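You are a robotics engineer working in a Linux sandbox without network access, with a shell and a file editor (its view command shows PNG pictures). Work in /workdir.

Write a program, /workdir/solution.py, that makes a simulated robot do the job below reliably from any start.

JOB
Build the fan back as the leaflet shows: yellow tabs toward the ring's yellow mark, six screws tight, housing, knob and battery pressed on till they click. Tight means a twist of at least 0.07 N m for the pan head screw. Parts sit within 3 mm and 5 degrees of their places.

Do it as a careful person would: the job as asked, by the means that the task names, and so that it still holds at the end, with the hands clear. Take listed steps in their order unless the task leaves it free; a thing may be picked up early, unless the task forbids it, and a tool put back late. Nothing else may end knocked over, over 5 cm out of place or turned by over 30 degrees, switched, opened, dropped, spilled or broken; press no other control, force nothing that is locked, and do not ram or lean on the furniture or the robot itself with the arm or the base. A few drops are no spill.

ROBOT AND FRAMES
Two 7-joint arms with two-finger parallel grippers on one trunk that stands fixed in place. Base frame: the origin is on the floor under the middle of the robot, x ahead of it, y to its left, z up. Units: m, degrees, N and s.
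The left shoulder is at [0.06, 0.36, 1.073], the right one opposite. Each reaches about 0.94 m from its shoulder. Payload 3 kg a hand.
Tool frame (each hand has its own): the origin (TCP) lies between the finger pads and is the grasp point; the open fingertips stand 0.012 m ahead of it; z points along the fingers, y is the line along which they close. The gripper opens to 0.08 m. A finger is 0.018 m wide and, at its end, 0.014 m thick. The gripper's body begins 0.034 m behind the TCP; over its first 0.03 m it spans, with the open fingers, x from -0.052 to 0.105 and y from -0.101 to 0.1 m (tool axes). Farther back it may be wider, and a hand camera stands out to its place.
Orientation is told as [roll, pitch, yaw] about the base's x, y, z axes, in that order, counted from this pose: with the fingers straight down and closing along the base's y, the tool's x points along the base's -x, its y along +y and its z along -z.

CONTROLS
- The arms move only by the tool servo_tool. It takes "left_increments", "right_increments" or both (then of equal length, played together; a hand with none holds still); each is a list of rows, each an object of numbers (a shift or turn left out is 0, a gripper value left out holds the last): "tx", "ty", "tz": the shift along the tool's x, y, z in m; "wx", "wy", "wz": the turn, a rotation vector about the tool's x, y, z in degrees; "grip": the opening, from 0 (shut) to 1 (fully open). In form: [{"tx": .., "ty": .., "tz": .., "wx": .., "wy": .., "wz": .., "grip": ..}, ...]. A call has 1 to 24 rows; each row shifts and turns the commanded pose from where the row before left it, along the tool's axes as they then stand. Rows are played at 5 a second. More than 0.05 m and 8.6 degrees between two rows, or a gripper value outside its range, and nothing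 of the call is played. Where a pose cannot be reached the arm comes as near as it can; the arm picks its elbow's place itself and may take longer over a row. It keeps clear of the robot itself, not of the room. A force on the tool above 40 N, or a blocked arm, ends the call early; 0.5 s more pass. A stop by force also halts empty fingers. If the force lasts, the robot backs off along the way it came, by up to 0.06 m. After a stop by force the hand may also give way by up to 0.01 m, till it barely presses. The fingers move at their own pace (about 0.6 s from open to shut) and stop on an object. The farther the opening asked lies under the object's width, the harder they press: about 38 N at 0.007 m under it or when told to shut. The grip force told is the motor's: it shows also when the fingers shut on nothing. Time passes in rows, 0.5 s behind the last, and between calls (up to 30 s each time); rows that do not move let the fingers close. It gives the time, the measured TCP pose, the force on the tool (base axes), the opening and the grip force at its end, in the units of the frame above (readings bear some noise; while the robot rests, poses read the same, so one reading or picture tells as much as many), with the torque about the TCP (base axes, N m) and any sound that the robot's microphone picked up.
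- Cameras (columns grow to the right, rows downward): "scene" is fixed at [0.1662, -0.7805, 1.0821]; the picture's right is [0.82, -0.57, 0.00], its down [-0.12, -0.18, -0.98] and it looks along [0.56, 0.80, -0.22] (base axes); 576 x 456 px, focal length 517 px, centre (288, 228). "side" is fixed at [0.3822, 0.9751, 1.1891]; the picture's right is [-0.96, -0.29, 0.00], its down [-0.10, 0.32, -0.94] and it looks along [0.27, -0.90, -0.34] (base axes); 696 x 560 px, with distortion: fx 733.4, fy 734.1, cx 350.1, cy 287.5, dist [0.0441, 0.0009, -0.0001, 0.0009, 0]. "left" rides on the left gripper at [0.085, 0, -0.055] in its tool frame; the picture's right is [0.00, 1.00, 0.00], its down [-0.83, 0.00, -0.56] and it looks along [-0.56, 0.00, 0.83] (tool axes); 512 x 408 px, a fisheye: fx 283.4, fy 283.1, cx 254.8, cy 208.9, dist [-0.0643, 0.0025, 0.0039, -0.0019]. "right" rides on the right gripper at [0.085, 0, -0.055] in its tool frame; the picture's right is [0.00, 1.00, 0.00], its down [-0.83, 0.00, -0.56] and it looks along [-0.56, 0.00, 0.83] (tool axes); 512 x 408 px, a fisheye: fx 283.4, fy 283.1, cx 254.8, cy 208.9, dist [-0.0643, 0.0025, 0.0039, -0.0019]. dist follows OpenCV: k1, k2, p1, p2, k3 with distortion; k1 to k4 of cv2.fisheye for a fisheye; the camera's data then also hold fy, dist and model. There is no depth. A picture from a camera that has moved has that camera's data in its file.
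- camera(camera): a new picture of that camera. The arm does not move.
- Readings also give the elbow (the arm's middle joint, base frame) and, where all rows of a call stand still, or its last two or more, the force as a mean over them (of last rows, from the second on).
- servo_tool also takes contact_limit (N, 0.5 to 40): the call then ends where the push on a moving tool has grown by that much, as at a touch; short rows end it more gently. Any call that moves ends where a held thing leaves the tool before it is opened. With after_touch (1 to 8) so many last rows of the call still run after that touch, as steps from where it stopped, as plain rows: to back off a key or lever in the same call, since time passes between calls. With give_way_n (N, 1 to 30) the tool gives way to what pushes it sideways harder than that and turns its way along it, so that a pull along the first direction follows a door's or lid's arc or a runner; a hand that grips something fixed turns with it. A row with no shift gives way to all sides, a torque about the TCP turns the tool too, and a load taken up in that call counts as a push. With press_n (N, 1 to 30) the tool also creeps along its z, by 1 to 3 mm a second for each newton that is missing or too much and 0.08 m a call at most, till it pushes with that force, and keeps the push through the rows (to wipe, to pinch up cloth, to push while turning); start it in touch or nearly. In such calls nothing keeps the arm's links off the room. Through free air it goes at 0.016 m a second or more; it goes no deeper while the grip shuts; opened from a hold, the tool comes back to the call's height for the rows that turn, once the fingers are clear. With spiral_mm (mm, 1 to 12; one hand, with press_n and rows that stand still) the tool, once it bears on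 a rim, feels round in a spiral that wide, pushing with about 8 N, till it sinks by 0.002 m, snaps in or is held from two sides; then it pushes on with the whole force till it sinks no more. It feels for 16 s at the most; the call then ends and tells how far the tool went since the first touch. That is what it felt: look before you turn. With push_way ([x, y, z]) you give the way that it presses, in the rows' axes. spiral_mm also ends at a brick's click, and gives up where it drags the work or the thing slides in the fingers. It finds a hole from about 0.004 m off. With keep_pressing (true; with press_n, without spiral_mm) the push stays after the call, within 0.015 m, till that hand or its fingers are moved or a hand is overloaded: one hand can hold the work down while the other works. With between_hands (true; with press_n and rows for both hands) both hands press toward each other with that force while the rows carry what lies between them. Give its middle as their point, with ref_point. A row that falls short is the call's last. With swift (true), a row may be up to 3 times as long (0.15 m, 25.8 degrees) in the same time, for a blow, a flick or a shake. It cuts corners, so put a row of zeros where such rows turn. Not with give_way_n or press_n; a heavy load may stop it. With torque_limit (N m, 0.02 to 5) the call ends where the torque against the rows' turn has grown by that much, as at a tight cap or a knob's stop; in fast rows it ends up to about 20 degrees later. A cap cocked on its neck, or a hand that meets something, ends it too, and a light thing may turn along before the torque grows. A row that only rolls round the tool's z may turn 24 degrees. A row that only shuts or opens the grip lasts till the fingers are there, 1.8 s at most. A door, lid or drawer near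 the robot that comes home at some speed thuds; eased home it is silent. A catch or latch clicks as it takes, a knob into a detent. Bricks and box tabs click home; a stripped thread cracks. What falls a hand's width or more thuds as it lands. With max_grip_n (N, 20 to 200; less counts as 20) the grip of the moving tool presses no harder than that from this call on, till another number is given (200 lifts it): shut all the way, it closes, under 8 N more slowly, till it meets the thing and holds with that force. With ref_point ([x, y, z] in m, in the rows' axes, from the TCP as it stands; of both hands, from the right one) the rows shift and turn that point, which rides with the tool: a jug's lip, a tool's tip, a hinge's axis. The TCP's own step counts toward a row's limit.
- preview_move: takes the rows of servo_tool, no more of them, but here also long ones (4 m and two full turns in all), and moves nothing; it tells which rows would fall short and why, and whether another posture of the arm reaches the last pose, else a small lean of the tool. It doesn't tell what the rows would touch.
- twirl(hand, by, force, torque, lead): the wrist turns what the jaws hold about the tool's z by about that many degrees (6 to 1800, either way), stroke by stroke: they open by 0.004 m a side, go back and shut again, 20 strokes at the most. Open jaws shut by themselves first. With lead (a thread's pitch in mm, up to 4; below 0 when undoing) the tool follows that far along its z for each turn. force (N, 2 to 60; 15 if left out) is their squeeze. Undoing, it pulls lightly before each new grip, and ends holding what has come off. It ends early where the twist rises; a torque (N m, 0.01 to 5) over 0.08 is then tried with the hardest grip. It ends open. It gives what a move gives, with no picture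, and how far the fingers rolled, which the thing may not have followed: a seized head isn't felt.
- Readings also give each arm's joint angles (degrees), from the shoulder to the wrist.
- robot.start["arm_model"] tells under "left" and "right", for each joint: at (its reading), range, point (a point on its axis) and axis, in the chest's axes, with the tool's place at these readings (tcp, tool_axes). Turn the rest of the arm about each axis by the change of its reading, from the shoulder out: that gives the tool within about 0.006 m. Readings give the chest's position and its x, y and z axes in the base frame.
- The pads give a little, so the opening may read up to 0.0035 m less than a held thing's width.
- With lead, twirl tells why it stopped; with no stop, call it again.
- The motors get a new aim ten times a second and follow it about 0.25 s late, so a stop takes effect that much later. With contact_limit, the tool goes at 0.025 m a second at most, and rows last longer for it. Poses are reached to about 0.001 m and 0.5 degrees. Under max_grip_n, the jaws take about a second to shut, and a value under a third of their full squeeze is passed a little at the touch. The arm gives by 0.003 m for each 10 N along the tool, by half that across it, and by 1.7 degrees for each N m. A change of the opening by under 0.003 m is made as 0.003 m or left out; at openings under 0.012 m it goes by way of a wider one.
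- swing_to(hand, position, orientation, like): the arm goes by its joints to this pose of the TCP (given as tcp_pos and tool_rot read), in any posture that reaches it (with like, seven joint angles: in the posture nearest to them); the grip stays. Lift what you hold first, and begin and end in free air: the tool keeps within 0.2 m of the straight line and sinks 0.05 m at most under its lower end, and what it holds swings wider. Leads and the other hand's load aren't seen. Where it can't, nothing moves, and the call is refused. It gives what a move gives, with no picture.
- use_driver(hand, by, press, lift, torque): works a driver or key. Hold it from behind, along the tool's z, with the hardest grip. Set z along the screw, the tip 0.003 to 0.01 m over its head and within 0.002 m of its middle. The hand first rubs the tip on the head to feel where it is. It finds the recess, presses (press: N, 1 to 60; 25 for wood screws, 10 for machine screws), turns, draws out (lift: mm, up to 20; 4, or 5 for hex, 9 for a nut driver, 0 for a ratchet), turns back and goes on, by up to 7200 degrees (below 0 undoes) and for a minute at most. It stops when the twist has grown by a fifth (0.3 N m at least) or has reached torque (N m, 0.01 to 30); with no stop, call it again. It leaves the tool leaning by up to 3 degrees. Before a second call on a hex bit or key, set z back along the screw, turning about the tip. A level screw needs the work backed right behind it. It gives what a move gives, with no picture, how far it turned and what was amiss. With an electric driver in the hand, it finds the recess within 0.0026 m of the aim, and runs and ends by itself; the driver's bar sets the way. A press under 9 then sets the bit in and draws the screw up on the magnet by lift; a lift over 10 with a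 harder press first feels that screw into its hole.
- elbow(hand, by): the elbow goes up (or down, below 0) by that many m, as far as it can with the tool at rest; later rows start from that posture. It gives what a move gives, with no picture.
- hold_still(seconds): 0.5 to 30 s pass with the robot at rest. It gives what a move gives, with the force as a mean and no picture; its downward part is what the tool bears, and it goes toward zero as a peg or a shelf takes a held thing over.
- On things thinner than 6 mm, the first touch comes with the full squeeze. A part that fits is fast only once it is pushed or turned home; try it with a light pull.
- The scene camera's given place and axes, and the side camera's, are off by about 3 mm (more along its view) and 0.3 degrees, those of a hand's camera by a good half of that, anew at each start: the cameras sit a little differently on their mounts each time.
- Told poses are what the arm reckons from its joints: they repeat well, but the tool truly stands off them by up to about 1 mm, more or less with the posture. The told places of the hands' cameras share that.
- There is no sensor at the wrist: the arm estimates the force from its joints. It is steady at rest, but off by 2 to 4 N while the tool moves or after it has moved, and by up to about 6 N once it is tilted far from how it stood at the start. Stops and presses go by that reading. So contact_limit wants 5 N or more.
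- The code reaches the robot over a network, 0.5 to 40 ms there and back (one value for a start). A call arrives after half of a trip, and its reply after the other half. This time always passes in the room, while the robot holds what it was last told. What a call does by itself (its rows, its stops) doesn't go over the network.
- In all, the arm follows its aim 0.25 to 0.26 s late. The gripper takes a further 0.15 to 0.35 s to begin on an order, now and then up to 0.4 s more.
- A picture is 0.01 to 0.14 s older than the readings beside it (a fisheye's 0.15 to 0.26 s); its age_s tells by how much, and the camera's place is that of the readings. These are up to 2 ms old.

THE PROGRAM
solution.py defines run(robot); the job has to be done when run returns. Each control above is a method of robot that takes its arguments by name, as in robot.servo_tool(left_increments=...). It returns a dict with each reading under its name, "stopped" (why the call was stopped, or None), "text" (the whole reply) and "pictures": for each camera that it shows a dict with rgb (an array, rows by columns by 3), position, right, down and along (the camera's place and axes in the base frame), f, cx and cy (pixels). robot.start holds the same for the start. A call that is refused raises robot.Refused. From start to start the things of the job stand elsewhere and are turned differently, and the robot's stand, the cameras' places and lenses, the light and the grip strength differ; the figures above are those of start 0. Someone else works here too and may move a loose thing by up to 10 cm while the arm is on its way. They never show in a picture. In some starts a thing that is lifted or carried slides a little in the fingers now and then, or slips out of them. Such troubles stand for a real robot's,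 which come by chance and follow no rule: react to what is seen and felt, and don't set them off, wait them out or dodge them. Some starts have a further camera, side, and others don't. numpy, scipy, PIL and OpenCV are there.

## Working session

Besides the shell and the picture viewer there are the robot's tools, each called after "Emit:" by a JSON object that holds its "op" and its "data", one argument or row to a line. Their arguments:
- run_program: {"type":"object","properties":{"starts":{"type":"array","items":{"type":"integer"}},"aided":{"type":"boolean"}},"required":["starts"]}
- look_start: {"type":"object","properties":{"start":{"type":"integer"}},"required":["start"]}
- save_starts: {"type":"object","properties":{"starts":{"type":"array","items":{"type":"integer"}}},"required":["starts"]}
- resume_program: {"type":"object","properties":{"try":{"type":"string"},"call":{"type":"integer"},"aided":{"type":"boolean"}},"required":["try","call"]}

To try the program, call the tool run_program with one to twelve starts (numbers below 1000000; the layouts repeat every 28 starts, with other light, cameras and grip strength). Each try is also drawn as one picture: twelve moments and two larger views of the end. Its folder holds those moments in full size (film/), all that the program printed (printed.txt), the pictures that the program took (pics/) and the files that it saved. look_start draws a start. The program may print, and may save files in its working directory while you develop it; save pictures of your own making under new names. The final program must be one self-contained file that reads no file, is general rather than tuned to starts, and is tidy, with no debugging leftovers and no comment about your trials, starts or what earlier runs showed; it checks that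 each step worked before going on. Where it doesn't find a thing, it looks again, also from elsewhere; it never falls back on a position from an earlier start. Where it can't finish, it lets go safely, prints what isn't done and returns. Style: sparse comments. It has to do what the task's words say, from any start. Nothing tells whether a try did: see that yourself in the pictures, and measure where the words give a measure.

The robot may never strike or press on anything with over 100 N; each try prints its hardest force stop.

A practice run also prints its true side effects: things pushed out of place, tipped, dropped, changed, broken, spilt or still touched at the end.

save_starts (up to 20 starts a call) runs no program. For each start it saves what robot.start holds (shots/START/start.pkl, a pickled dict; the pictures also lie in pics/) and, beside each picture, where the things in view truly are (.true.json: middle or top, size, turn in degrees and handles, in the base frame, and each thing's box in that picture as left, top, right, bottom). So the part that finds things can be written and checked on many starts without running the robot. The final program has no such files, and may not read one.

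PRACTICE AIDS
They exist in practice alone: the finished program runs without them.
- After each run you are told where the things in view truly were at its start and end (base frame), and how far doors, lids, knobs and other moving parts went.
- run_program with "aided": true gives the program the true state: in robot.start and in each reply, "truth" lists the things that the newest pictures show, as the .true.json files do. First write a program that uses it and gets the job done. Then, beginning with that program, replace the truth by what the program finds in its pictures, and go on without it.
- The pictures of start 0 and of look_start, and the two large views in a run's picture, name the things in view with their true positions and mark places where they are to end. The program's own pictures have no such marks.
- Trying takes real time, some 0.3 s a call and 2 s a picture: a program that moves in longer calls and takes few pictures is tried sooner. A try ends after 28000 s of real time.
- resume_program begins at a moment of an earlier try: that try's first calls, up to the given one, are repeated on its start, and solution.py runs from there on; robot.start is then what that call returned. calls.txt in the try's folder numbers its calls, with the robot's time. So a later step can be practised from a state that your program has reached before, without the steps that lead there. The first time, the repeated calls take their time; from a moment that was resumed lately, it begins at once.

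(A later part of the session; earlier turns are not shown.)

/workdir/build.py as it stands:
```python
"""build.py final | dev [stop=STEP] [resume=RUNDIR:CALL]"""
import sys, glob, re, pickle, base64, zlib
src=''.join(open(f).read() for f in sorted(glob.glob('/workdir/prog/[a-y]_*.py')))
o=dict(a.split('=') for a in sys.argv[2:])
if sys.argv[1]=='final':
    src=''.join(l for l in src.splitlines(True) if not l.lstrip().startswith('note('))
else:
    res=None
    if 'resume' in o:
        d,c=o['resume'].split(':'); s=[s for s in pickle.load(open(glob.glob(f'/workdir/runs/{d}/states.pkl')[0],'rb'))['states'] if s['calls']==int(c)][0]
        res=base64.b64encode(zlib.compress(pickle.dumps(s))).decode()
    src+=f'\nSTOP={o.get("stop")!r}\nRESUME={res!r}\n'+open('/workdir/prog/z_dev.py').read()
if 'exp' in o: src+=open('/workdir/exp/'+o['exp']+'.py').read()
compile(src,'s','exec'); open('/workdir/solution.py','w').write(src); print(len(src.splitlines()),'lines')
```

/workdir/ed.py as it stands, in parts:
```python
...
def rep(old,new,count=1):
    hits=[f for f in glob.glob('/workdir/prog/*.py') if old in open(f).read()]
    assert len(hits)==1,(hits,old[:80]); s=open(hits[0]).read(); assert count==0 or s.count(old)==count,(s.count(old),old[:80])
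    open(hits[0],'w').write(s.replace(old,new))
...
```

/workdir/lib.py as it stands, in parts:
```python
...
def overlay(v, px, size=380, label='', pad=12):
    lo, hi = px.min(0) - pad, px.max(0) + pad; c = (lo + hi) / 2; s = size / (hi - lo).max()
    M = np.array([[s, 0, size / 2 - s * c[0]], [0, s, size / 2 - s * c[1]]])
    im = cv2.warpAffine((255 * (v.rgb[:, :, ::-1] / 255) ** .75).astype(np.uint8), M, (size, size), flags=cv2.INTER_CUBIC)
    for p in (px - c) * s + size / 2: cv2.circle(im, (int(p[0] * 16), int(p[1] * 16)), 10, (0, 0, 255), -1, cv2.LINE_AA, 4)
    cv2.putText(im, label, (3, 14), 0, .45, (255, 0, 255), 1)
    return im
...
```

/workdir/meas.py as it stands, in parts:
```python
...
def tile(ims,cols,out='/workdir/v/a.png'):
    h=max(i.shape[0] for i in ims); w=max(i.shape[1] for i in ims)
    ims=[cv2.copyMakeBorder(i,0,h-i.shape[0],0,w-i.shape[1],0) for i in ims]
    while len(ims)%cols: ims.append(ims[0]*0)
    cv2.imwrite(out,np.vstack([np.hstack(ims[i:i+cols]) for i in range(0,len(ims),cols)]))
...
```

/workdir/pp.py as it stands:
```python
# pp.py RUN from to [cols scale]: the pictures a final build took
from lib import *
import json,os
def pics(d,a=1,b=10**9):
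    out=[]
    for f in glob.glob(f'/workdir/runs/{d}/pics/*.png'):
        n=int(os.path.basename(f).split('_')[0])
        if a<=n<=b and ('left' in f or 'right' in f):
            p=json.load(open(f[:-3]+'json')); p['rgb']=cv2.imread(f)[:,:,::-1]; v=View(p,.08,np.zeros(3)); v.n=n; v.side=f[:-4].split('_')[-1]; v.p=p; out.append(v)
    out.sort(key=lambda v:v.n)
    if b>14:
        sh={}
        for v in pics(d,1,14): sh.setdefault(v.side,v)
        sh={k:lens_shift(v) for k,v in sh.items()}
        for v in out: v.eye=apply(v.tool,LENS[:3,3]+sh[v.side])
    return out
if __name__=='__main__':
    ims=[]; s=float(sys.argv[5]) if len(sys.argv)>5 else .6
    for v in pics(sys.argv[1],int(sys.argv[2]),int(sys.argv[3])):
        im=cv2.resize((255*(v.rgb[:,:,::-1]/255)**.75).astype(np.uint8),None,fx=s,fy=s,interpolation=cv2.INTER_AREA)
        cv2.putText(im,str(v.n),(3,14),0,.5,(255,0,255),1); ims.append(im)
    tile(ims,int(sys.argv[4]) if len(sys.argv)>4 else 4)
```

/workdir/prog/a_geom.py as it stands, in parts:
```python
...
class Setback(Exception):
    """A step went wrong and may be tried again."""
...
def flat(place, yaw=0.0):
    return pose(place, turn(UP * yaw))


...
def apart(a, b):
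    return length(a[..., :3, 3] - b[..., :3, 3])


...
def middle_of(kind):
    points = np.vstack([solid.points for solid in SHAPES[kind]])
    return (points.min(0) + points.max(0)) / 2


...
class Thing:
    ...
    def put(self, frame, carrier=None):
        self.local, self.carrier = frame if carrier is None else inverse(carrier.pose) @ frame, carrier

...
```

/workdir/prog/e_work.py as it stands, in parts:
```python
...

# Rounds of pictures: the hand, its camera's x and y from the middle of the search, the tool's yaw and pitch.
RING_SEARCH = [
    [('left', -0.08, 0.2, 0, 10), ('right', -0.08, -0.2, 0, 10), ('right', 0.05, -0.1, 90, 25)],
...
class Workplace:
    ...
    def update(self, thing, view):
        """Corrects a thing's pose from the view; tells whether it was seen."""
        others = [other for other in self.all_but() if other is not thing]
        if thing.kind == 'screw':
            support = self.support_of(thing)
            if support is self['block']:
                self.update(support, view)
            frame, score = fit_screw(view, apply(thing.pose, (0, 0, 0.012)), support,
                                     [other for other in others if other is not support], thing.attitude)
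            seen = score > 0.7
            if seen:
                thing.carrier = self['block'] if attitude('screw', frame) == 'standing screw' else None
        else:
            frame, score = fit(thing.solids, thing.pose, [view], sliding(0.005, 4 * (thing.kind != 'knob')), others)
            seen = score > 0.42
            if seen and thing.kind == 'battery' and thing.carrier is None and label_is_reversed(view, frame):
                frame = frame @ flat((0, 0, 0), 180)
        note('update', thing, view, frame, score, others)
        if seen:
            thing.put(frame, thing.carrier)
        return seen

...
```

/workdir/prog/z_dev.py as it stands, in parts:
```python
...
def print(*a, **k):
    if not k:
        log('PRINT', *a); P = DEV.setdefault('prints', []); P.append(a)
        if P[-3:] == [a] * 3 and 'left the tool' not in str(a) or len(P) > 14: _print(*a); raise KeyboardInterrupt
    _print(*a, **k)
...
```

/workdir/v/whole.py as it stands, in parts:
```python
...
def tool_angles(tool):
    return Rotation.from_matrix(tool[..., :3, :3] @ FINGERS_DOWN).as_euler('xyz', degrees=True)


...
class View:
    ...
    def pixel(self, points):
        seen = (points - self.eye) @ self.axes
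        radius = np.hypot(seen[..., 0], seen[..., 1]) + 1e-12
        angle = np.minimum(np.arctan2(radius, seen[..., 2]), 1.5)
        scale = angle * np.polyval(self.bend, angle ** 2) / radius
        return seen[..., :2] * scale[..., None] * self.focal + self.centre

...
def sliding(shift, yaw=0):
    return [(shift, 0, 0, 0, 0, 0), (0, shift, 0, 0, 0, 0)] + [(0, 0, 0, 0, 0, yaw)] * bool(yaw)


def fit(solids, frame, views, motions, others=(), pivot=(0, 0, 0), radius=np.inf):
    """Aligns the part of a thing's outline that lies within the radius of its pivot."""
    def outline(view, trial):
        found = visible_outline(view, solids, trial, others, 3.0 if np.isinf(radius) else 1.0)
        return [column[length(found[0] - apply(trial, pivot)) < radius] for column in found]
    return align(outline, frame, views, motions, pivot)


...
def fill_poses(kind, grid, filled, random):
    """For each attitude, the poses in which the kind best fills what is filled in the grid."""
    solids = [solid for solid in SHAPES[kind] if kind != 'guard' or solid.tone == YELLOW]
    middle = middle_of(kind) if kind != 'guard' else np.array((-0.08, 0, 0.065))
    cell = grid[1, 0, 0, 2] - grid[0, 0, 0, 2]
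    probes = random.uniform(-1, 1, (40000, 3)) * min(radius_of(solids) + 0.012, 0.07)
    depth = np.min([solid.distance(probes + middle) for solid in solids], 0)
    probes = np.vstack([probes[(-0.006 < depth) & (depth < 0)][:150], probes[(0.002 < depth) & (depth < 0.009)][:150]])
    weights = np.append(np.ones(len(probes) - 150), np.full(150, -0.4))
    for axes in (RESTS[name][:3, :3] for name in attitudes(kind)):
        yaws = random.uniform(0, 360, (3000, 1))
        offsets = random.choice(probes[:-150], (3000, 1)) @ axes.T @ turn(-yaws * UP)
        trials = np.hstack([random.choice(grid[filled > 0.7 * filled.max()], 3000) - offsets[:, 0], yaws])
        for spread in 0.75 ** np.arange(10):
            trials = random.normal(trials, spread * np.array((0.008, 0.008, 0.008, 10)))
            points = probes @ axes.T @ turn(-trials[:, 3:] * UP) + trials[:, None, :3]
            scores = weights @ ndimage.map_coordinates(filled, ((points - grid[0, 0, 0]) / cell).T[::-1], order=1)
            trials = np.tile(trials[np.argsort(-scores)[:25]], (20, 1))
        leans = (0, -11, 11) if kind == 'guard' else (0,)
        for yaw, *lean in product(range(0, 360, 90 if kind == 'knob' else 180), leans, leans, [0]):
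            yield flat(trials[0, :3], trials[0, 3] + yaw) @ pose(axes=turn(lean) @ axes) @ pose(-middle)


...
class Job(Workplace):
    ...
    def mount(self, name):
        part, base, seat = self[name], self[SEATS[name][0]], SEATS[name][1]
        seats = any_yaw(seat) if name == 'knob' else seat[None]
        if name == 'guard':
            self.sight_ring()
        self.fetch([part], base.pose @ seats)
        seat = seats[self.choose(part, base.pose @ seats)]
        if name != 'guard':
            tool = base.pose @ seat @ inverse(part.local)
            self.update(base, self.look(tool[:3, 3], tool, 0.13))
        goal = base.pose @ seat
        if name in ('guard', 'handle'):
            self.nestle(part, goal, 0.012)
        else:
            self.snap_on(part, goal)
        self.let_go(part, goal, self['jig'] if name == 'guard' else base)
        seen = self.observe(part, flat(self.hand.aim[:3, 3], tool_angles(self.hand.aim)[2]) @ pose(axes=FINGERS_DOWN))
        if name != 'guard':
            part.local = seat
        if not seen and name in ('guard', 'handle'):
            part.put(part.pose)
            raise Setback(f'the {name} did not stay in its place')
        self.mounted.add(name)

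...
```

View /workdir/v/a.png

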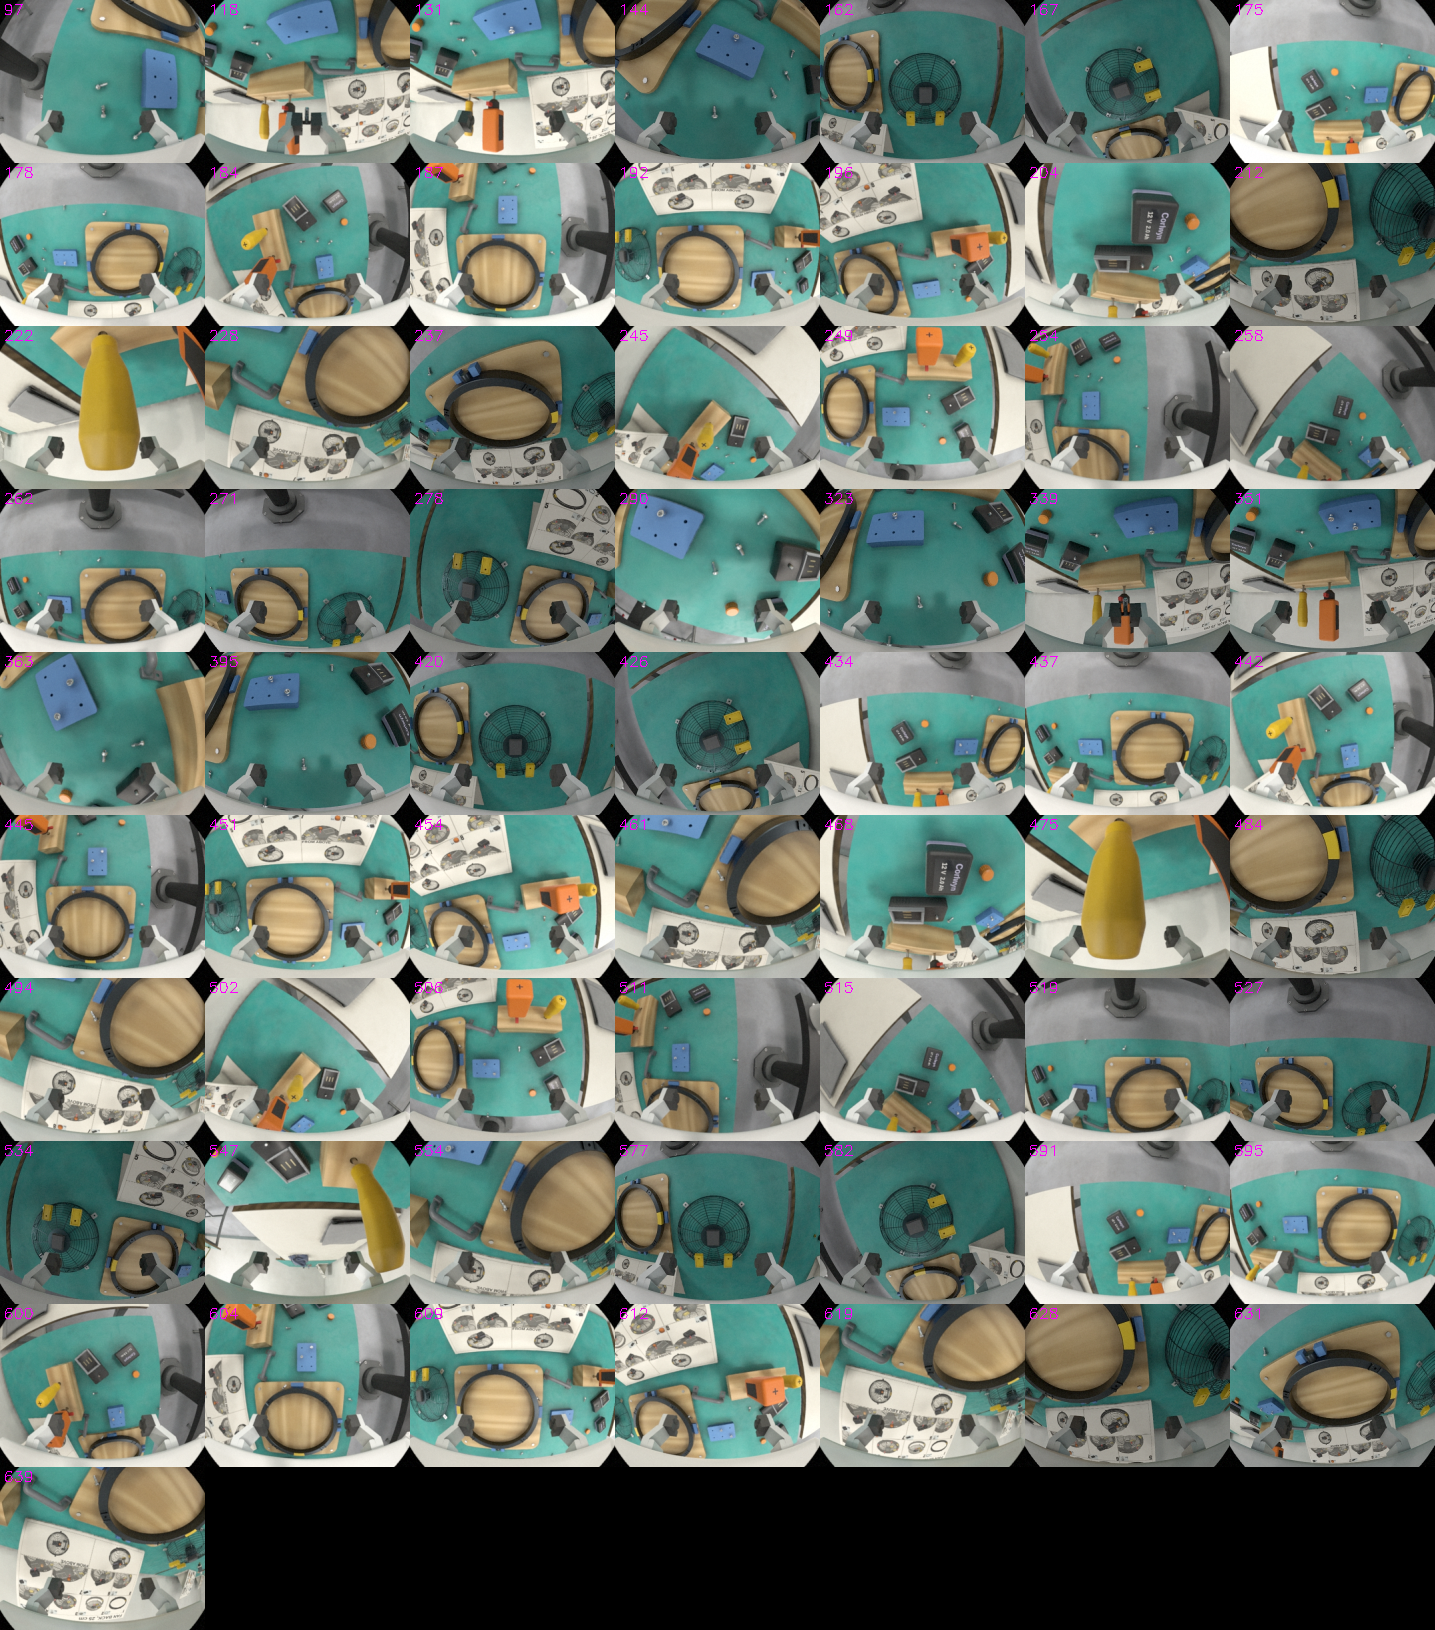

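```bash
cd /workdir && cat ed.py && python3 - <<'E'
from ed import *
rep("""    middle = middle_of(kind) if kind != 'guard' else np.array((-0.08, 0, 0.065))
""","""    middle = np.array({'guard': (-0.08, 0, 0.065), 'handle': (-0.011, 0, 0.023)}.get(kind, middle_of(kind)))
""")
rep("""            frame, score = fit(thing.solids, thing.pose, [view], sliding(0.005, 4 * (thing.kind != 'knob')), others)
""","""            guesses = [thing.pose] + [thing.pose @ ABOUT_BAR] * (thing.attitude == 'handle')
            frame, score = max((fit(thing.solids, guess, [view], sliding(0.005, 4 * (thing.kind != 'knob')), others)
                                for guess in guesses), key=lambda result: result[1])
""")
rep("""
# Rounds of pictures:""","""ABOUT_BAR = flat((-0.022, 0, 0), 180)

# Rounds of pictures:""")
rep("""        if name != 'guard':
            part.local = seat
        if not seen and name in ('guard', 'handle'):
            part.put(part.pose)
            raise Setback(f'the {name} did not stay in its place')
""","""        if name in ('guard', 'handle') and not (seen and apart(part.pose, goal) < 0.012):
            part.put(part.pose)
            raise Setback(f'the {name} is not in its place')
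        if name != 'guard':
            part.local = seat
""")
E
sed -n 1,10p prog/e_work.py; sed -n '/^class Thing/,$p' prog/a_geom.py; cat prog/c_arm.py; python3 build.py dev stop=clear_jig
```

```text
import glob
def rep(old,new,count=1):
    hits=[f for f in glob.glob('/workdir/prog/*.py') if old in open(f).read()]
    assert len(hits)==1,(hits,old[:80]); s=open(hits[0]).read(); assert count==0 or s.count(old)==count,(s.count(old),old[:80])
    open(hits[0],'w').write(s.replace(old,new))
def fn(head,new):
    """replace the def/class that starts with `head` (incl. indent)"""
    hits=[f for f in glob.glob('/workdir/prog/[a-y]*.py') if '\n'+head in open(f).read()]
    assert len(hits)==1,(hits,head); L=open(hits[0]).read().split('\n')
    i=[k for k,l in enumerate(L) if l.startswith(head)]; assert len(i)==1,head; i=i[0]; ind=len(head)-len(head.lstrip()); j=i+1
    while j<len(L) and (not L[j].strip() or len(L[j])-len(L[j].lstrip())>ind): j+=1
    e=j
    while not L[e-1].strip(): e-=1
    L[i:(e if new else j)]=new.strip('\n').split('\n') if new else []
    open(hits[0],'w').write('\n'.join(L).rstrip('\n')+'\n')


PARKING = {'left': pose((0.32, 0.58, 1.15), tool_axes(0)), 'right': pose((0.32, -0.58, 1.15), tool_axes(0))}
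ABOUT_BAR = flat((-0.022, 0, 0), 180)

# Rounds of pictures: the hand, its camera's x and y from the middle of the search, the tool's yaw and pitch.
RING_SEARCH = [
    [('left', -0.08, 0.2, 0, 10), ('right', -0.08, -0.2, 0, 10), ('right', 0.05, -0.1, 90, 25)],
    [('right', -0.15, -0.4, 0, 15), ('right', 0.2, -0.3, 120, 25),
     ('left', -0.15, 0.4, 0, 15), ('left', 0.2, 0.2, -120, 25)],
class Thing:
    """Something on the bench. With a carrier (a hand or another thing), `local` is its pose in that."""

    def __init__(self, kind, local=NOWHERE, solids=None):
        self.kind, self.local, self.carrier = kind, local, None
        self.solids = SHAPES[kind] if solids is None else solids

    @property
    def pose(self):
        return self.local if self.carrier is None else self.carrier.pose @ self.local

    @property
    def place(self):
        return self.pose[:3, 3]

    @property
    def attitude(self):
        return attitude(self.kind, self.pose)

    @property
    def fallen(self):
        return self.kind in PARTS and self.attitude != self.kind

    @property
    def lost(self):
        return self.local is NOWHERE

    def put(self, frame, carrier=None):
        self.local, self.carrier = frame if carrier is None else inverse(carrier.pose) @ frame, carrier

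    def rides_on(self, other):
        if isinstance(self.carrier, Thing) and self.carrier.rides_on(other):
            return True
        return other is not None and other in (self, self.carrier)


class Chain:
    """The kinematics of one arm, for many poses at once."""

    def __init__(self, model, chest):
        self.at, self.limits = np.array(model['at']), np.array(model['range']) + (1.0, -1.0)
        self.limits[3, 0] = 34
        self.axes = np.array(model['axis']) @ chest[:3, :3].T
        self.axes /= length(self.axes)[:, None]
        self.points = apply(chest, model['point'])
        self.tool = chest @ pose(model['tcp'], Rotation.from_matrix(np.array(model['tool_axes']).T).as_matrix())
        self.shoulder = self.points[1]
        self.base_sense, self.roll_sense = np.sign(self.axes[0, 2]), -np.sign(self.axes[6] @ self.tool[:3, 2])

    def bearing(self, tools):
        offset = tools[..., :3, 3] - self.shoulder
        return np.degrees(np.arctan2(offset[..., 1], offset[..., 0]))

    def forward(self, joints):
        frame = np.tile(np.eye(4), (len(joints), 1, 1))
        axes, points = [], []
        for axis, point, angle in zip(self.axes, self.points, (joints - self.at).T):
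            axes.append(frame[:, :3, :3] @ axis)
            points.append(apply(frame, point))
            step = np.tile(np.eye(4), (len(joints), 1, 1))
            step[:, :3, :3] = turn(np.outer(angle, axis))
            step[:, :3, 3] = point - step[:, :3, :3] @ point
            frame = frame @ step
        return frame @ self.tool, np.stack(axes, 1), np.stack(points, 1)

    def solve(self, tools, spare=3, near=None):
        """Joint angles, near the given ones or else with the elbow on top, and whether they reach the poses."""
        low, high = self.limits[:, 0] + spare, self.limits[:, 1] - spare
        bearing, middle = self.bearing(tools), self.limits[6].mean()
        joints = np.tile([0.0, 20.0, 0.0, 100.0, 0.0, 60.0, 0.0], (len(tools), 1))
        joints[:, 0] = bearing * self.base_sense
        joints[:, 6] = middle + wrap((tool_angles(tools)[:, 2] - bearing) * self.roll_sense - middle)
        if near is not None:
            joints[:] = near
        free = np.tile([1.0, 1, near is not None, 1, 1, 1, 1], (len(tools), 1))
        for count in range(28):
            reached, axes, points = self.forward(joints)
            twist = Rotation.from_matrix(tools[:, :3, :3] @ np.swapaxes(reached[:, :3, :3], 1, 2)).as_rotvec()
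            error = np.hstack([tools[:, :3, 3] - reached[:, :3, 3], twist * 0.3])
            if length(error).max() < 1e-4:
                break
            rates = np.concatenate([np.cross(axes, reached[:, None, :3, 3] - points), axes * 0.3], 2) * free[..., None]
            gram = np.swapaxes(rates, 1, 2) @ rates + np.eye(6) * (2e-5 + 0.05 * length(error) ** 2)[:, None, None]
            step = np.degrees((rates @ np.linalg.solve(gram, error[..., None]))[..., 0])
            wanted = joints + step / np.maximum(1, np.abs(step).max(1) / 25)[:, None]
            joints = np.clip(wanted, low, high)
            if count >= 10:
                free = ((joints > low) & (joints < high)).astype(float)
        return joints, (length(error) < 5e-4) & (np.abs(joints[:, 2]) < 40)

    def strain(self, joints):
        room = np.minimum(joints - self.limits[:, 0], self.limits[:, 1] - joints)
        return np.sum(np.maximum(1 - room / (16, 16, 16, 26, 16, 16, 16), 0) ** 2, 1) * 2.5 + (joints[:, 2] / 30) ** 2

    def underside(self, joints):
        """Points under the wrist and the forearm."""
        _, axes, points = self.forward(joints)
        wrist, elbow, across = points[:, 5], points[:, 3], axes[:, 5]
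        centres = np.stack([wrist + (elbow - wrist) * along + across * side
                            for along in (0, .15, .3, .5, .7) for side in (-.075, 0, .075)], 1)
        ball = np.array([v / length(v) for v in np.array(list(product((-1, 0, 1), (-1, 0, 1), (-1, 0)))) if v.any()])
        return (centres[:, :, None] + ball * 0.056).reshape(len(joints), -1, 3)


class Hand:
    """One arm with its gripper. `aim` is the pose that it was last told to take."""
    GIVE = 0.0003  # m per N

    def __init__(self, link, side):
        self.link, self.side = link, side
        start = link.reply
        self.chain = Chain(start['arm_model'][side], pose(start['chest position'], np.array(start['chest axes']).T))
        self.aim = self.pose
        self.lens_shift, self.grasp, self.misses = np.zeros(3), None, []

    def reading(self, name):
        return np.array(self.link.reply[f'{self.side}_{name}'], float)

    @property
    def pose(self):
        roll, pitch, yaw = self.reading('tool_rot')
        return pose(self.reading('tcp_pos'), tool_axes(yaw, pitch, roll))

    @property
    def width(self):
        return float(self.reading('width'))

    @staticmethod
    def rows(start, end, pace=0.045):
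        spin = Rotation.from_matrix(start[:3, :3].T @ end[:3, :3]).as_rotvec(degrees=True)
        count = int(max(1, np.ceil(apart(start, end) / pace), np.ceil(length(spin) / 8.4)))
        shifts = [(end - start)[:3, 3] / count @ start[:3, :3] @ turn(spin * i / count) for i in range(count)]
        return [dict(zip(('tx', 'ty', 'tz', 'wx', 'wy', 'wz'), map(float, [*shift, *spin / count])))
                for shift in shifts]

    def play(self, rows, **options):
        for first in range(0, len(rows), 24):
            reply = self.link.call('servo_tool', **{f'{self.side}_increments': rows[first:first + 24]}, **options)
            why = reply['stopped'] or ''
            if 'out of reach' in reply['text']:
                self.aim = self.pose
                raise NoRoom(f'the {self.side} arm fell short')
            if 'left the tool' in why or 'blocked' in why or why and not options:
                self.aim = self.pose
                raise Setback(why)
            if why:
                break
        return reply

    def follow(self, *poses, pace=0.03):
        rows = [row for start, end in pairwise((self.aim, *poses)) if not np.allclose(start, end)
                for row in self.rows(start, end, pace)]
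        self.aim = poses[-1]
        if rows:
            self.play(rows)

    def swing(self, tool, joints):
        """Goes by short strides, since the robot may choose a way of its own for a long one."""
        start = self.reading('joint angles')
        postures = np.linspace(start, joints, int(np.abs(joints - start).max() / 35) + 2)[1:]
        for aim, posture in zip([*self.chain.forward(postures)[0][:-1], tool], postures):
            note('swinging', posture)
            try:
                reply = self.link.call('swing_to', hand=self.side, position=aim[:3, 3].tolist(),
                                       orientation=tool_angles(aim).tolist(), like=posture.tolist())
            except Refusal:
                note('refused', sys.exc_info()[1], self.reading('joint angles').round(), posture.round(), joints.round())
                self.follow(aim)
                continue
            note('swung', aim, posture)
            self.aim = aim
            if reply['stopped'] or apart(self.pose, aim) > 0.01:
                self.aim = self.pose
                raise Setback(reply['stopped']) if reply['stopped'] else NoRoom(f'the {self.side} arm fell short')

    def lift(self, by, pace=0.015):
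        self.follow(shifted(self.aim, UP * by), pace=pace)

    def settle(self, points):
        """Corrects the hand until those points of the tool stand where they were told to."""
        for _ in range(3):
            if length(apply(self.aim, points) - apply(self.pose, points)).max() < 0.0007:
                break
            self.play([{key: 0.8 * value for key, value in row.items()} for row in self.rows(self.pose, self.aim)])

    def slide(self, end, pace, force):
        """Goes gently to the pose; tells whether something stopped the hand first."""
        rows, self.aim = self.rows(self.aim, end, pace), end
        return self.play(rows, contact_limit=force)['stopped'] is not None

    def probe(self, height, pace=0.003, force=6):
        """Goes down or up until the TCP is at that height; tells whether something stopped it first."""
        touched = self.slide(at_height(self.aim, height), pace, force)
        if touched:
            self.aim = at_height(self.aim, self.pose[2, 3])
        return touched

    def press(self, force, rows=5, **options):
        reply = self.play([{'tz': 0.0}] * rows, press_n=force, push_way=(-self.aim[2, :3]).tolist(), **options)
        self.aim = self.pose if reply['stopped'] else at_height(self.aim, self.pose[2, 3] - force * self.GIVE)
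        return reply

    def ease(self):
        self.follow(at_height(self.aim, self.pose[2, 3]), pace=0.003)

    def grip(self, opening):
        self.play([{'grip': float(np.clip(opening / 0.08, 0, 1))}])

    def open_wide(self):
        if self.width < 0.078:
            self.grip(0.08)

    def picture(self):
        self.play([{'tz': 0.0}])
        picture = self.link.call('camera', camera=self.side)['pictures'][self.side]
        return View(picture, self.width, self.lens_shift)


class Link:
    """The robot, its newest readings, and what it has heard."""

    def __init__(self, robot):
        self.robot, self.reply, self.sounds = robot, dict(robot.start), ''

    def call(self, name, **arguments):
        try:
            reply = getattr(self.robot, name)(**arguments)
        except self.robot.Refused as refusal:
            raise Refusal(f'{name} was refused: {refusal}') from refusal
        self.reply.update(reply)
        self.sounds += ' '.join(line for line in reply['text'].splitlines() if 'heard' in line)
        return reply
2315 lines
```

Emit:
{"op": "run_program", "data": {
  "starts": [252],
  "aided": true
}}

```text
start 252: the program ran to its end; ended at 53 s after 42 calls; force stops 0; side effects: none; picture: runs/051_start252/film.png
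truly, at the start (base frame, m): domed wire guard middle [0.808, 0.41, 0.787], turned -180.0 degrees; short carry handle middle [0.865, -0.113, 0.773], turned -21.0 degrees; pan head screw middle [0.567, 0.01, 0.754], turned 154.0 degrees; pan head screw middle [0.632, -0.154, 0.754], turned 29.0 degrees; pan head screw middle [0.638, -0.192, 0.754], turned 96.0 degrees; pan head screw middle [0.788, -0.244, 0.753], turned 118.0 degrees; pan head screw middle [0.737, -0.242, 0.754], turned -119.0 degrees; pan head screw middle [0.696, -0.225, 0.754], turned 43.0 degrees; control housing middle [0.779, -0.342, 0.766], turned -62.0 degrees; ribbed speed knob middle [0.639, -0.291, 0.758], turned 11.0 degrees; small battery middle [0.666, -0.363, 0.772], turned 30.0 degrees; rim ring middle [0.755, 0.1, 0.778], turned -90.0 degrees; electric cross screwdriver middle [0.879, -0.233, 0.909], turned -90.0 degrees
truly, at the end (base frame, m): domed wire guard middle [0.808, 0.41, 0.787], turned -180.0 degrees; short carry handle middle [0.865, -0.113, 0.773], turned -21.0 degrees; pan head screw middle [0.567, 0.01, 0.754], turned 154.0 degrees; pan head screw middle [0.632, -0.154, 0.754], turned 29.0 degrees; pan head screw middle [0.638, -0.192, 0.754], turned 96.0 degrees; pan head screw middle [0.788, -0.244, 0.753], turned 118.0 degrees; pan head screw middle [0.737, -0.242, 0.754], turned -119.0 degrees; pan head screw middle [0.696, -0.225, 0.754], turned 43.0 degrees; control housing middle [0.779, -0.342, 0.766], turned -62.0 degrees; ribbed speed knob middle [0.639, -0.291, 0.758], turned 11.0 degrees; small battery middle [0.666, -0.363, 0.772], turned 30.0 degrees
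truly, parts that move: way bar (green end pushed in: it drives in; red: o slides from -5 (shut) to 5 (open) mm: 5 at the start, 5 to 5 on the way, 5 at the end; electric cross screwdriver shaft turns from 0 (shut) to 360 (open) degrees: -0 at the start, -0 to -0 on the way, -0 at the end
Stopped: max() iterable argument is empty. Not done: guard, handle, housing, knob, battery, 6 of the screws.
```

```bash
cd /workdir && ./lg 051_start252 | cut -c1-140 | head -90; grep "screws" runs/051_start252/log.txt | cut -c1-420 | head
```

```text
28 route via 1
37 error ber > 1))
37 PRINT Stopped: max() iterable argument is empty Not done: guard handle housing knob battery 6 of the screws.
42 END cpu 5
37 45 PRINT Stopped: max() iterable argument is empty. Not done: guard, handle, housing, knob, battery, 6 of the screws.
```

```bash
cd /workdir && python3 - <<'E'
from ed import *
rep("""* (thing.attitude == 'handle')
            frame""","""* (thing.kind == 'handle' and not thing.fallen)
            frame""")
E
python3 build.py dev stop=clear_jig
```

```text
2315 lines
```

Emit:
{"op": "run_program", "data": {
  "starts": [252],
  "aided": true
}}

```text
start 252: the program ran to its end; ended at 951 s after 713 calls; force stops 0; side effects: none; picture: runs/052_start252/film.png
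truly, at the start (base frame, m): domed wire guard middle [0.808, 0.41, 0.787], turned -180.0 degrees; short carry handle middle [0.865, -0.113, 0.773], turned -21.0 degrees; pan head screw middle [0.567, 0.01, 0.754], turned 154.0 degrees; pan head screw middle [0.632, -0.154, 0.754], turned 29.0 degrees; pan head screw middle [0.638, -0.192, 0.754], turned 96.0 degrees; pan head screw middle [0.788, -0.244, 0.753], turned 118.0 degrees; pan head screw middle [0.737, -0.242, 0.754], turned -119.0 degrees; pan head screw middle [0.696, -0.225, 0.754], turned 43.0 degrees; control housing middle [0.779, -0.342, 0.766], turned -62.0 degrees; ribbed speed knob middle [0.639, -0.291, 0.758], turned 11.0 degrees; small battery middle [0.666, -0.363, 0.772], turned 30.0 degrees; rim ring middle [0.755, 0.1, 0.778], turned -90.0 degrees; electric cross screwdriver middle [0.879, -0.233, 0.909], turned -90.0 degrees
truly, at the end (base frame, m): domed wire guard middle [0.808, 0.41, 0.787], turned -180.0 degrees; short carry handle middle [0.865, -0.113, 0.773], turned -21.0 degrees; pan head screw middle [0.71, -0.135, 0.771], turned 165.0 degrees; pan head screw middle [0.71, -0.165, 0.771], turned 164.0 degrees; pan head screw middle [0.74, -0.135, 0.771], turned 156.0 degrees; pan head screw middle [0.74, -0.105, 0.771], turned 85.0 degrees; pan head screw middle [0.71, -0.105, 0.771], turned -45.0 degrees; pan head screw middle [0.74, -0.165, 0.771], turned 62.0 degrees; control housing middle [0.779, -0.342, 0.766], turned -62.0 degrees; ribbed speed knob middle [0.639, -0.291, 0.758], turned 11.0 degrees; small battery middle [0.666, -0.363, 0.772], turned 30.0 degrees; electric cross screwdriver middle [0.879, -0.233, 0.909], turned -90.0 degrees; way bar (green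 end pushed in: it drives in; red: o middle [0.874, -0.233, 0.858], slid to 0.005 (shut -0.005, open 0.005); electric cross screwdriver shaft middle [0.88, -0.233, 0.805], turned to -0.0 degrees (shut 0.0, open 360.0); cross screwdriver middle [0.88, -0.316, 0.851], turned -90.0 degrees; rim ring middle [0.755, 0.1, 0.778], turned -90.0 degrees
truly, parts that move: way bar (green end pushed in: it drives in; red: o slides from -5 (shut) to 5 (open) mm: 5 at the start, 5 to 5 on the way, 5 at the end; electric cross screwdriver shaft turns from 0 (shut) to 360 (open) degrees: -0 at the start, -0 to -0 on the way, -0 at the end
stand_screw_ahead: stopped in row 3 (right hand): the held thing left the tool; the commanded pose is now the measured one
stand_screw_ahead: stopped (right hand): the held thing left the tool; the commanded pose is now the measured one
stand_screw_ahead: stopped (right hand): the held thing left the tool; the commanded pose is now the measured one
stand_screw_ahead: stopped (right hand): the held thing left the tool; the commanded pose is now the measured one
```

```bash
cd /workdir && ./lg 052_start252 | cut -c1-140 | head -90; grep "screws" runs/052_start252/log.txt | cut -c1-420 | head -5
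```

```text
28 route via 1
37 see ring v7 .77 [.1 0 0] -.1 err [.7 1.6 0] yaw -.1 
37 see jig v7 .89 [0 -.3 0] -.1 
71 STEP stand_screw_ahead ()
71 plan lying screw [636.4 -185.2 751.8] right .8 direct [0 45 -86]
80 see screw v16 .97 [-.4 1.5 0] 2.6 err [.9 .5 .5] tilt 79 [.97 .77 .77]
87 gripped w 8.2 z -.4 err [-.1 1.3 .9] tilt 79
95 see block v17 .71 [-.2 .2 0] .4 
100 brought [-.1 -.3 5.7] F [0 1 0] w 8 err [-.3 1.9 -.2] tilt 2 [0 -34 -19]
101 sunk [.1 -.1 -1.1] F [0 1 1] w 8 err [.5 1.7 -.4] tilt 2 
108 see block v18 .69 [-.2 .2 0] -.1 
108 see screw v18 .96 [0 0 0] -160.6 err [.7 1.4 0] [.84 .85 .82 .96]
108 STEP stand_screw_ahead ()
108 plan lying screw [638 -151.5 751.8] left .6 direct [0 45 -152]
113 route via 1
115 swung off [-9 0 9 0 0 0 0] .9
119 see screw v19 .95 [1.1 2.4 0] 2.4 err [.6 -.5 .5] tilt 79 [.95 .8 .68]
129 gripped w 8 z -.3 err [1.2 -.1 .8] tilt 79
137 see block v20 .72 [.1 .9 0] -.6 
140 brought [-.1 .2 6.1] F [0 1 1] w 8 err [-.1 .5 -.6] tilt 2 [0 -34 -20]
141 sunk [-.1 -.3 4] F [-2 2 1] w 8 err [-.1 0 -.5] tilt 2 
143 sunk [.3 1 4] F [-2 1 1] w 8 err [-.5 .7 -.5] tilt 2 
145 sunk [.8 -.2 -1.3] F [-1 2 1] w 8 err [0 -.1 -.2] tilt 2 
152 see block v21 .70 [-.3 0 0] 0 
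152 see screw v21 .91 [0 0 0] -160 err [1 .8 0] [.82 .75 .71 .91]
152 STEP stand_screw_ahead ()
152 plan lying screw [701.4 -221.5 751.8] right 1.6 detour [4 -1 64]
152 route via 1
161 see screw v22 .95 [.3 1.4 0] 0 err [.7 1.2 .5] tilt 79 [.95 .82 .71]
168 gripped w 8 z -.5 err [3.8 3.7 -.6] tilt 79
174 ! stopped in row 3 (right hand): the held thing left the tool
174 PRINT stand_screw_ahead: stopped in row 3 (right hand): the held thing left the tool
215 STEP stand_screw_ahead ()
215 plan lying screw [604.9 -176.9 751.8] right 0 direct [0 45 166]
221 see screw v31 .95 [.2 1.1 0] -5.1 err [.3 .9 -.5] tilt 80 [.95 .79 .72]
228 gripped w 8 z -.3 err [0 .9 .8] tilt 81
232 ! stopped (right hand): the held thing left the tool
232 swung off [0 -2 0 3 -9 -3 6] 8.0
232 PRINT stand_screw_ahead: stopped (right hand): the held thing left the tool
235 swung off [6 0 -6 0 -1 0 1] .5
275 STEP stand_screw_ahead ()
275 plan lying screw [731.4 -251.5 751.8] right 1.2 detour [1 -5 46]
281 see screw v40 .96 [.8 .7 0] -.5 err [.4 1.2 .5] tilt 79 [.96 .72 .69]
289 gripped w 7.8 z -.7 err [-3.6 -4 .8] tilt 79
296 brought [-.1 .4 8.3] F [-1 0 1] w 7.8 err [5.6 -.9 .2] tilt 79 [0 -5 150]
297 sunk [.3 .4 1.1] F [-2 0 3] w 7.8 err [5.2 -.9 .4] tilt 79 
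299 plan lying screw [616.1 -191.9 751.8] right 0 direct [0 45 150]
307 see screw v41 .95 [6.3 -1.1 0] 8.1 err [-.2 1.7 -.5] tilt 80 [.95 .82 .72]
315 gripped w 8 z .6 err [.2 .9 -.1] tilt 80
323 see block v42 .67 [1.5 -.2 0] .6 
326 brought [-.1 -.3 6.2] F [-1 1 0] w 8 err [-.1 1.4 .3] tilt 1 [0 -34 121]
327 sunk [-.1 -.3 -1.3] F [-2 0 1] w 8 err [-.1 1.4 -.2] tilt 1 
334 see block v43 .68 [-.3 .6 0] 0 
334 see screw v43 .94 [0 0 0] 59.5 err [0 .5 0] [.81 .83 .76 .94]
334 STEP stand_screw_ahead ()
334 plan lying screw [712.4 -260.7 751.8] right 1.5 detour [0 -17 -52]
342 see screw v44 .93 [-.3 0 0] -6.1 err [1 1.5 -.5] tilt 80 [.93 .82 .83]
349 gripped w 8.2 z .4 err [2.6 2.2 0] tilt 77
357 brought [.1 -.8 8.5] F [1 0 -1] w 8.2 err [1.5 3.3 0] tilt 77 [0 -18 -30]
358 sunk [.1 -.5 1.7] F [-1 -1 0] w 8.2 err [1.5 3 -.2] tilt 77 
360 plan lying screw [616.1 -196.9 751.8] right .1 direct [0 45 150]
369 see screw v45 .96 [2.2 3.9 0] 21.5 err [.4 1.7 -.5] tilt 80 [.96 .79 .72]
369 plan lying screw [618.4 -193 751.8] right .1 direct [0 45 171]
377 gripped w 8 z -.5 err [-.2 1.9 1] tilt 81
382 ! stopped (right hand): the held thing left the tool
382 PRINT stand_screw_ahead: stopped (right hand): the held thing left the tool
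423 STEP stand_screw_ahead ()
423 plan lying screw [685.5 -133.4 751.8] right 2 detour [1 8 12]
430 see screw v54 .94 [.6 -.5 0] 1.3 err [1.4 1.8 -.5] tilt 80 [.94 .86 .77]
438 gripped w 8.2 z -.6 err [6.7 5.4 .8] tilt 79
444 brought [.2 .1 7.6] F [0 0 2] w 8.2 err [7.3 -.6 .8] tilt 79 [0 8 -30]
445 sunk [-.2 -.4 .5] F [-2 0 2] w 8.2 err [7.7 -.1 -.1] tilt 79 
447 plan lying screw [616.1 -146.9 751.8] right .1 direct [0 45 150]
455 see screw v55 .95 [8.8 2 0] 26.4 err [-.1 1.4 -.5] tilt 80 [.95 .82 .7]
455 plan lying screw [624.9 -144.9 751.8] right .1 direct [0 45 176]
464 gripped w 8 z -.4 err [-.1 1.2 .9] tilt 81
473 see block v56 .68 [-1.1 -2.3 0] -.4 
476 brought [-.1 .2 5.5] F [-1 0 0] w 8 err [-.1 1.4 1] tilt 2 [0 -34 20]
477 sunk [.3 .5 2.8] F [-1 -1 0] w 8 err [-.5 1.1 .7] tilt 2 
479 sunk [-.8 -1.1 2.8] F [0 0 1] w 8 err [-.4 .7 .7] tilt 2 
481 sunk [.5 -.4 2.8] F [-1 -2 1] w 8 err [-.7 1 .7] tilt 2 
483 sunk [-.4 .2 2.8] F [1 0 -1] w 8 err [.2 1.4 .7] tilt 2 
485 sunk [.8 -.2 2.7] F [-1 0 1] w 8 err [0 .8 .8] tilt 2 
487 sunk [-.5 1.6 2.7] F [-1 -1 1] w 8 err [.3 1 .8] tilt 2 
489 sunk [-1.3 .4 2.7] F [-1 0 -1] w 8 err [.1 1.2 .8] tilt 2 
491 sunk [0 -1.1 2.7] F [0 0 0] w 8 err [-.2 .7 .8] tilt 2 
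493 sunk [1.5 .1 2.8] F [-1 0 0] w 8 err [-.7 1.5 .7] tilt 3 
495 sunk [1.2 2 -1.4] F [0 -1 0] w 8 err [-.4 .6 .9] tilt 3 
502 see block v57 .66 [0 .2 0] -.2 
502 see screw v57 .94 [0 0 0] 160 err [.8 2.4 0] [.86 .82 .79 .94]
71 79   screws [(0.94, 'l', 566, 7), (0.94, 'l', 790, -246), (0.92, 'l', 737, -244), (0.92, 'l', 630, -156), (0.92, 'l', 637, -194), (0.91, 'l', 695, -228), (0.77, 'l', 694, -387)]
215 276   screws [(0.94, 'l', 789, -246), (0.94, 'l', 566, 8), (0.92, 'l', 737, -245), (0.92, 'l', 596, -175), (0.79, 'l', 694, -387), (0.66, 'l', 927, -286)]
275 360   screws [(0.94, 'l', 790, -246), (0.94, 'l', 567, 7), (0.94, 'l', 705, -256), (0.92, 'l', 736, -244), (0.69, 'l', 686, -392)]
423 561   screws [(0.94, 'l', 566, 8), (0.93, 'l', 790, -246), (0.91, 'l', 678, -138), (0.83, 'l', 694, -387), (0.69, 'l', 663, -400)]
564 749   screws [(0.94, 'l', 566, 8), (0.88, 'l', 724, -195), (0.74, 'l', 693, -387), (0.7, 'l', 671, -396), (0.66, 'l', 927, -284)]
```

```bash
cd /workdir && cat > t55.py <<'E'
from pp import *
A=pics(sys.argv[1]); c=np.array(eval(sys.argv[2]))
st=[i for i,v in enumerate(A) if v.side=='left' and abs(v.eye[2]-1.12)<.01 and abs(tool_angles(v.tool)[1]-20)<2 and abs(tool_angles(v.tool)[2])<2]
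ims=[]
for i in st[1:]:
    v=A[i-1]; print(v.n,A[i].n,v.side,v.tool[:3,3].round(3),tool_angles(v.tool).round())
    p=v.tool[:3,3]*(1,1,0)+(0,0,.755)
    ims.append(overlay(v,v.pixel(p[None]),300,str(v.n),90))
tile(ims,5)
E
export OMP_NUM_THREADS=1 OPENBLAS_NUM_THREADS=1; python3 t55.py 050_start252 .755,.1
```

```text
144 162 left [ 0.623 -0.161  0.814] [  -0.   45. -154.]
395 420 left [ 0.599 -0.191  0.814] [   0.   45. -180.]
554 577 right [ 0.805 -0.03   0.857] [ 2. -8. 24.]
719 743 right [ 0.8   -0.029  0.827] [  -1.   22. -152.]
855 875 right [ 0.805 -0.024  0.825] [   0.   25. -180.]
983 1007 right [ 0.8   -0.024  0.869] [ -0. -15.  60.]
1152 1173 right [ 0.805 -0.024  0.895] [  0. -30.  90.]
1304 1322 left [ 0.805 -0.024  0.826] [  0.  25. 150.]
1523 1543 left [ 0.599 -0.147  0.814] [ -0.  45. 180.]
1730 1749 right [ 0.799 -0.024  0.869] [ -0. -15.  60.]
1859 1870 right [ 0.762 -0.095  0.841] [ 1.  3. 22.]
2628 2647 right [0.751 0.018 0.986] [  0. -15.  90.]
2786 2813 right [ 0.881 -0.235  1.031] [ -0. -30.   1.]
2932 2942 right [ 0.825 -0.348  0.968] [ -0. -15. -30.]
3079 3085 left [0.916 0.113 0.883] [  0. -30. -30.]
3204 3216 right [ 0.818 -0.354  0.933] [  0. -30. -90.]
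3349 3355 left [0.916 0.149 0.883] [  0. -30. -30.]
3463 3470 left [0.661 0.256 0.857] [  0. -15. -10.]
```

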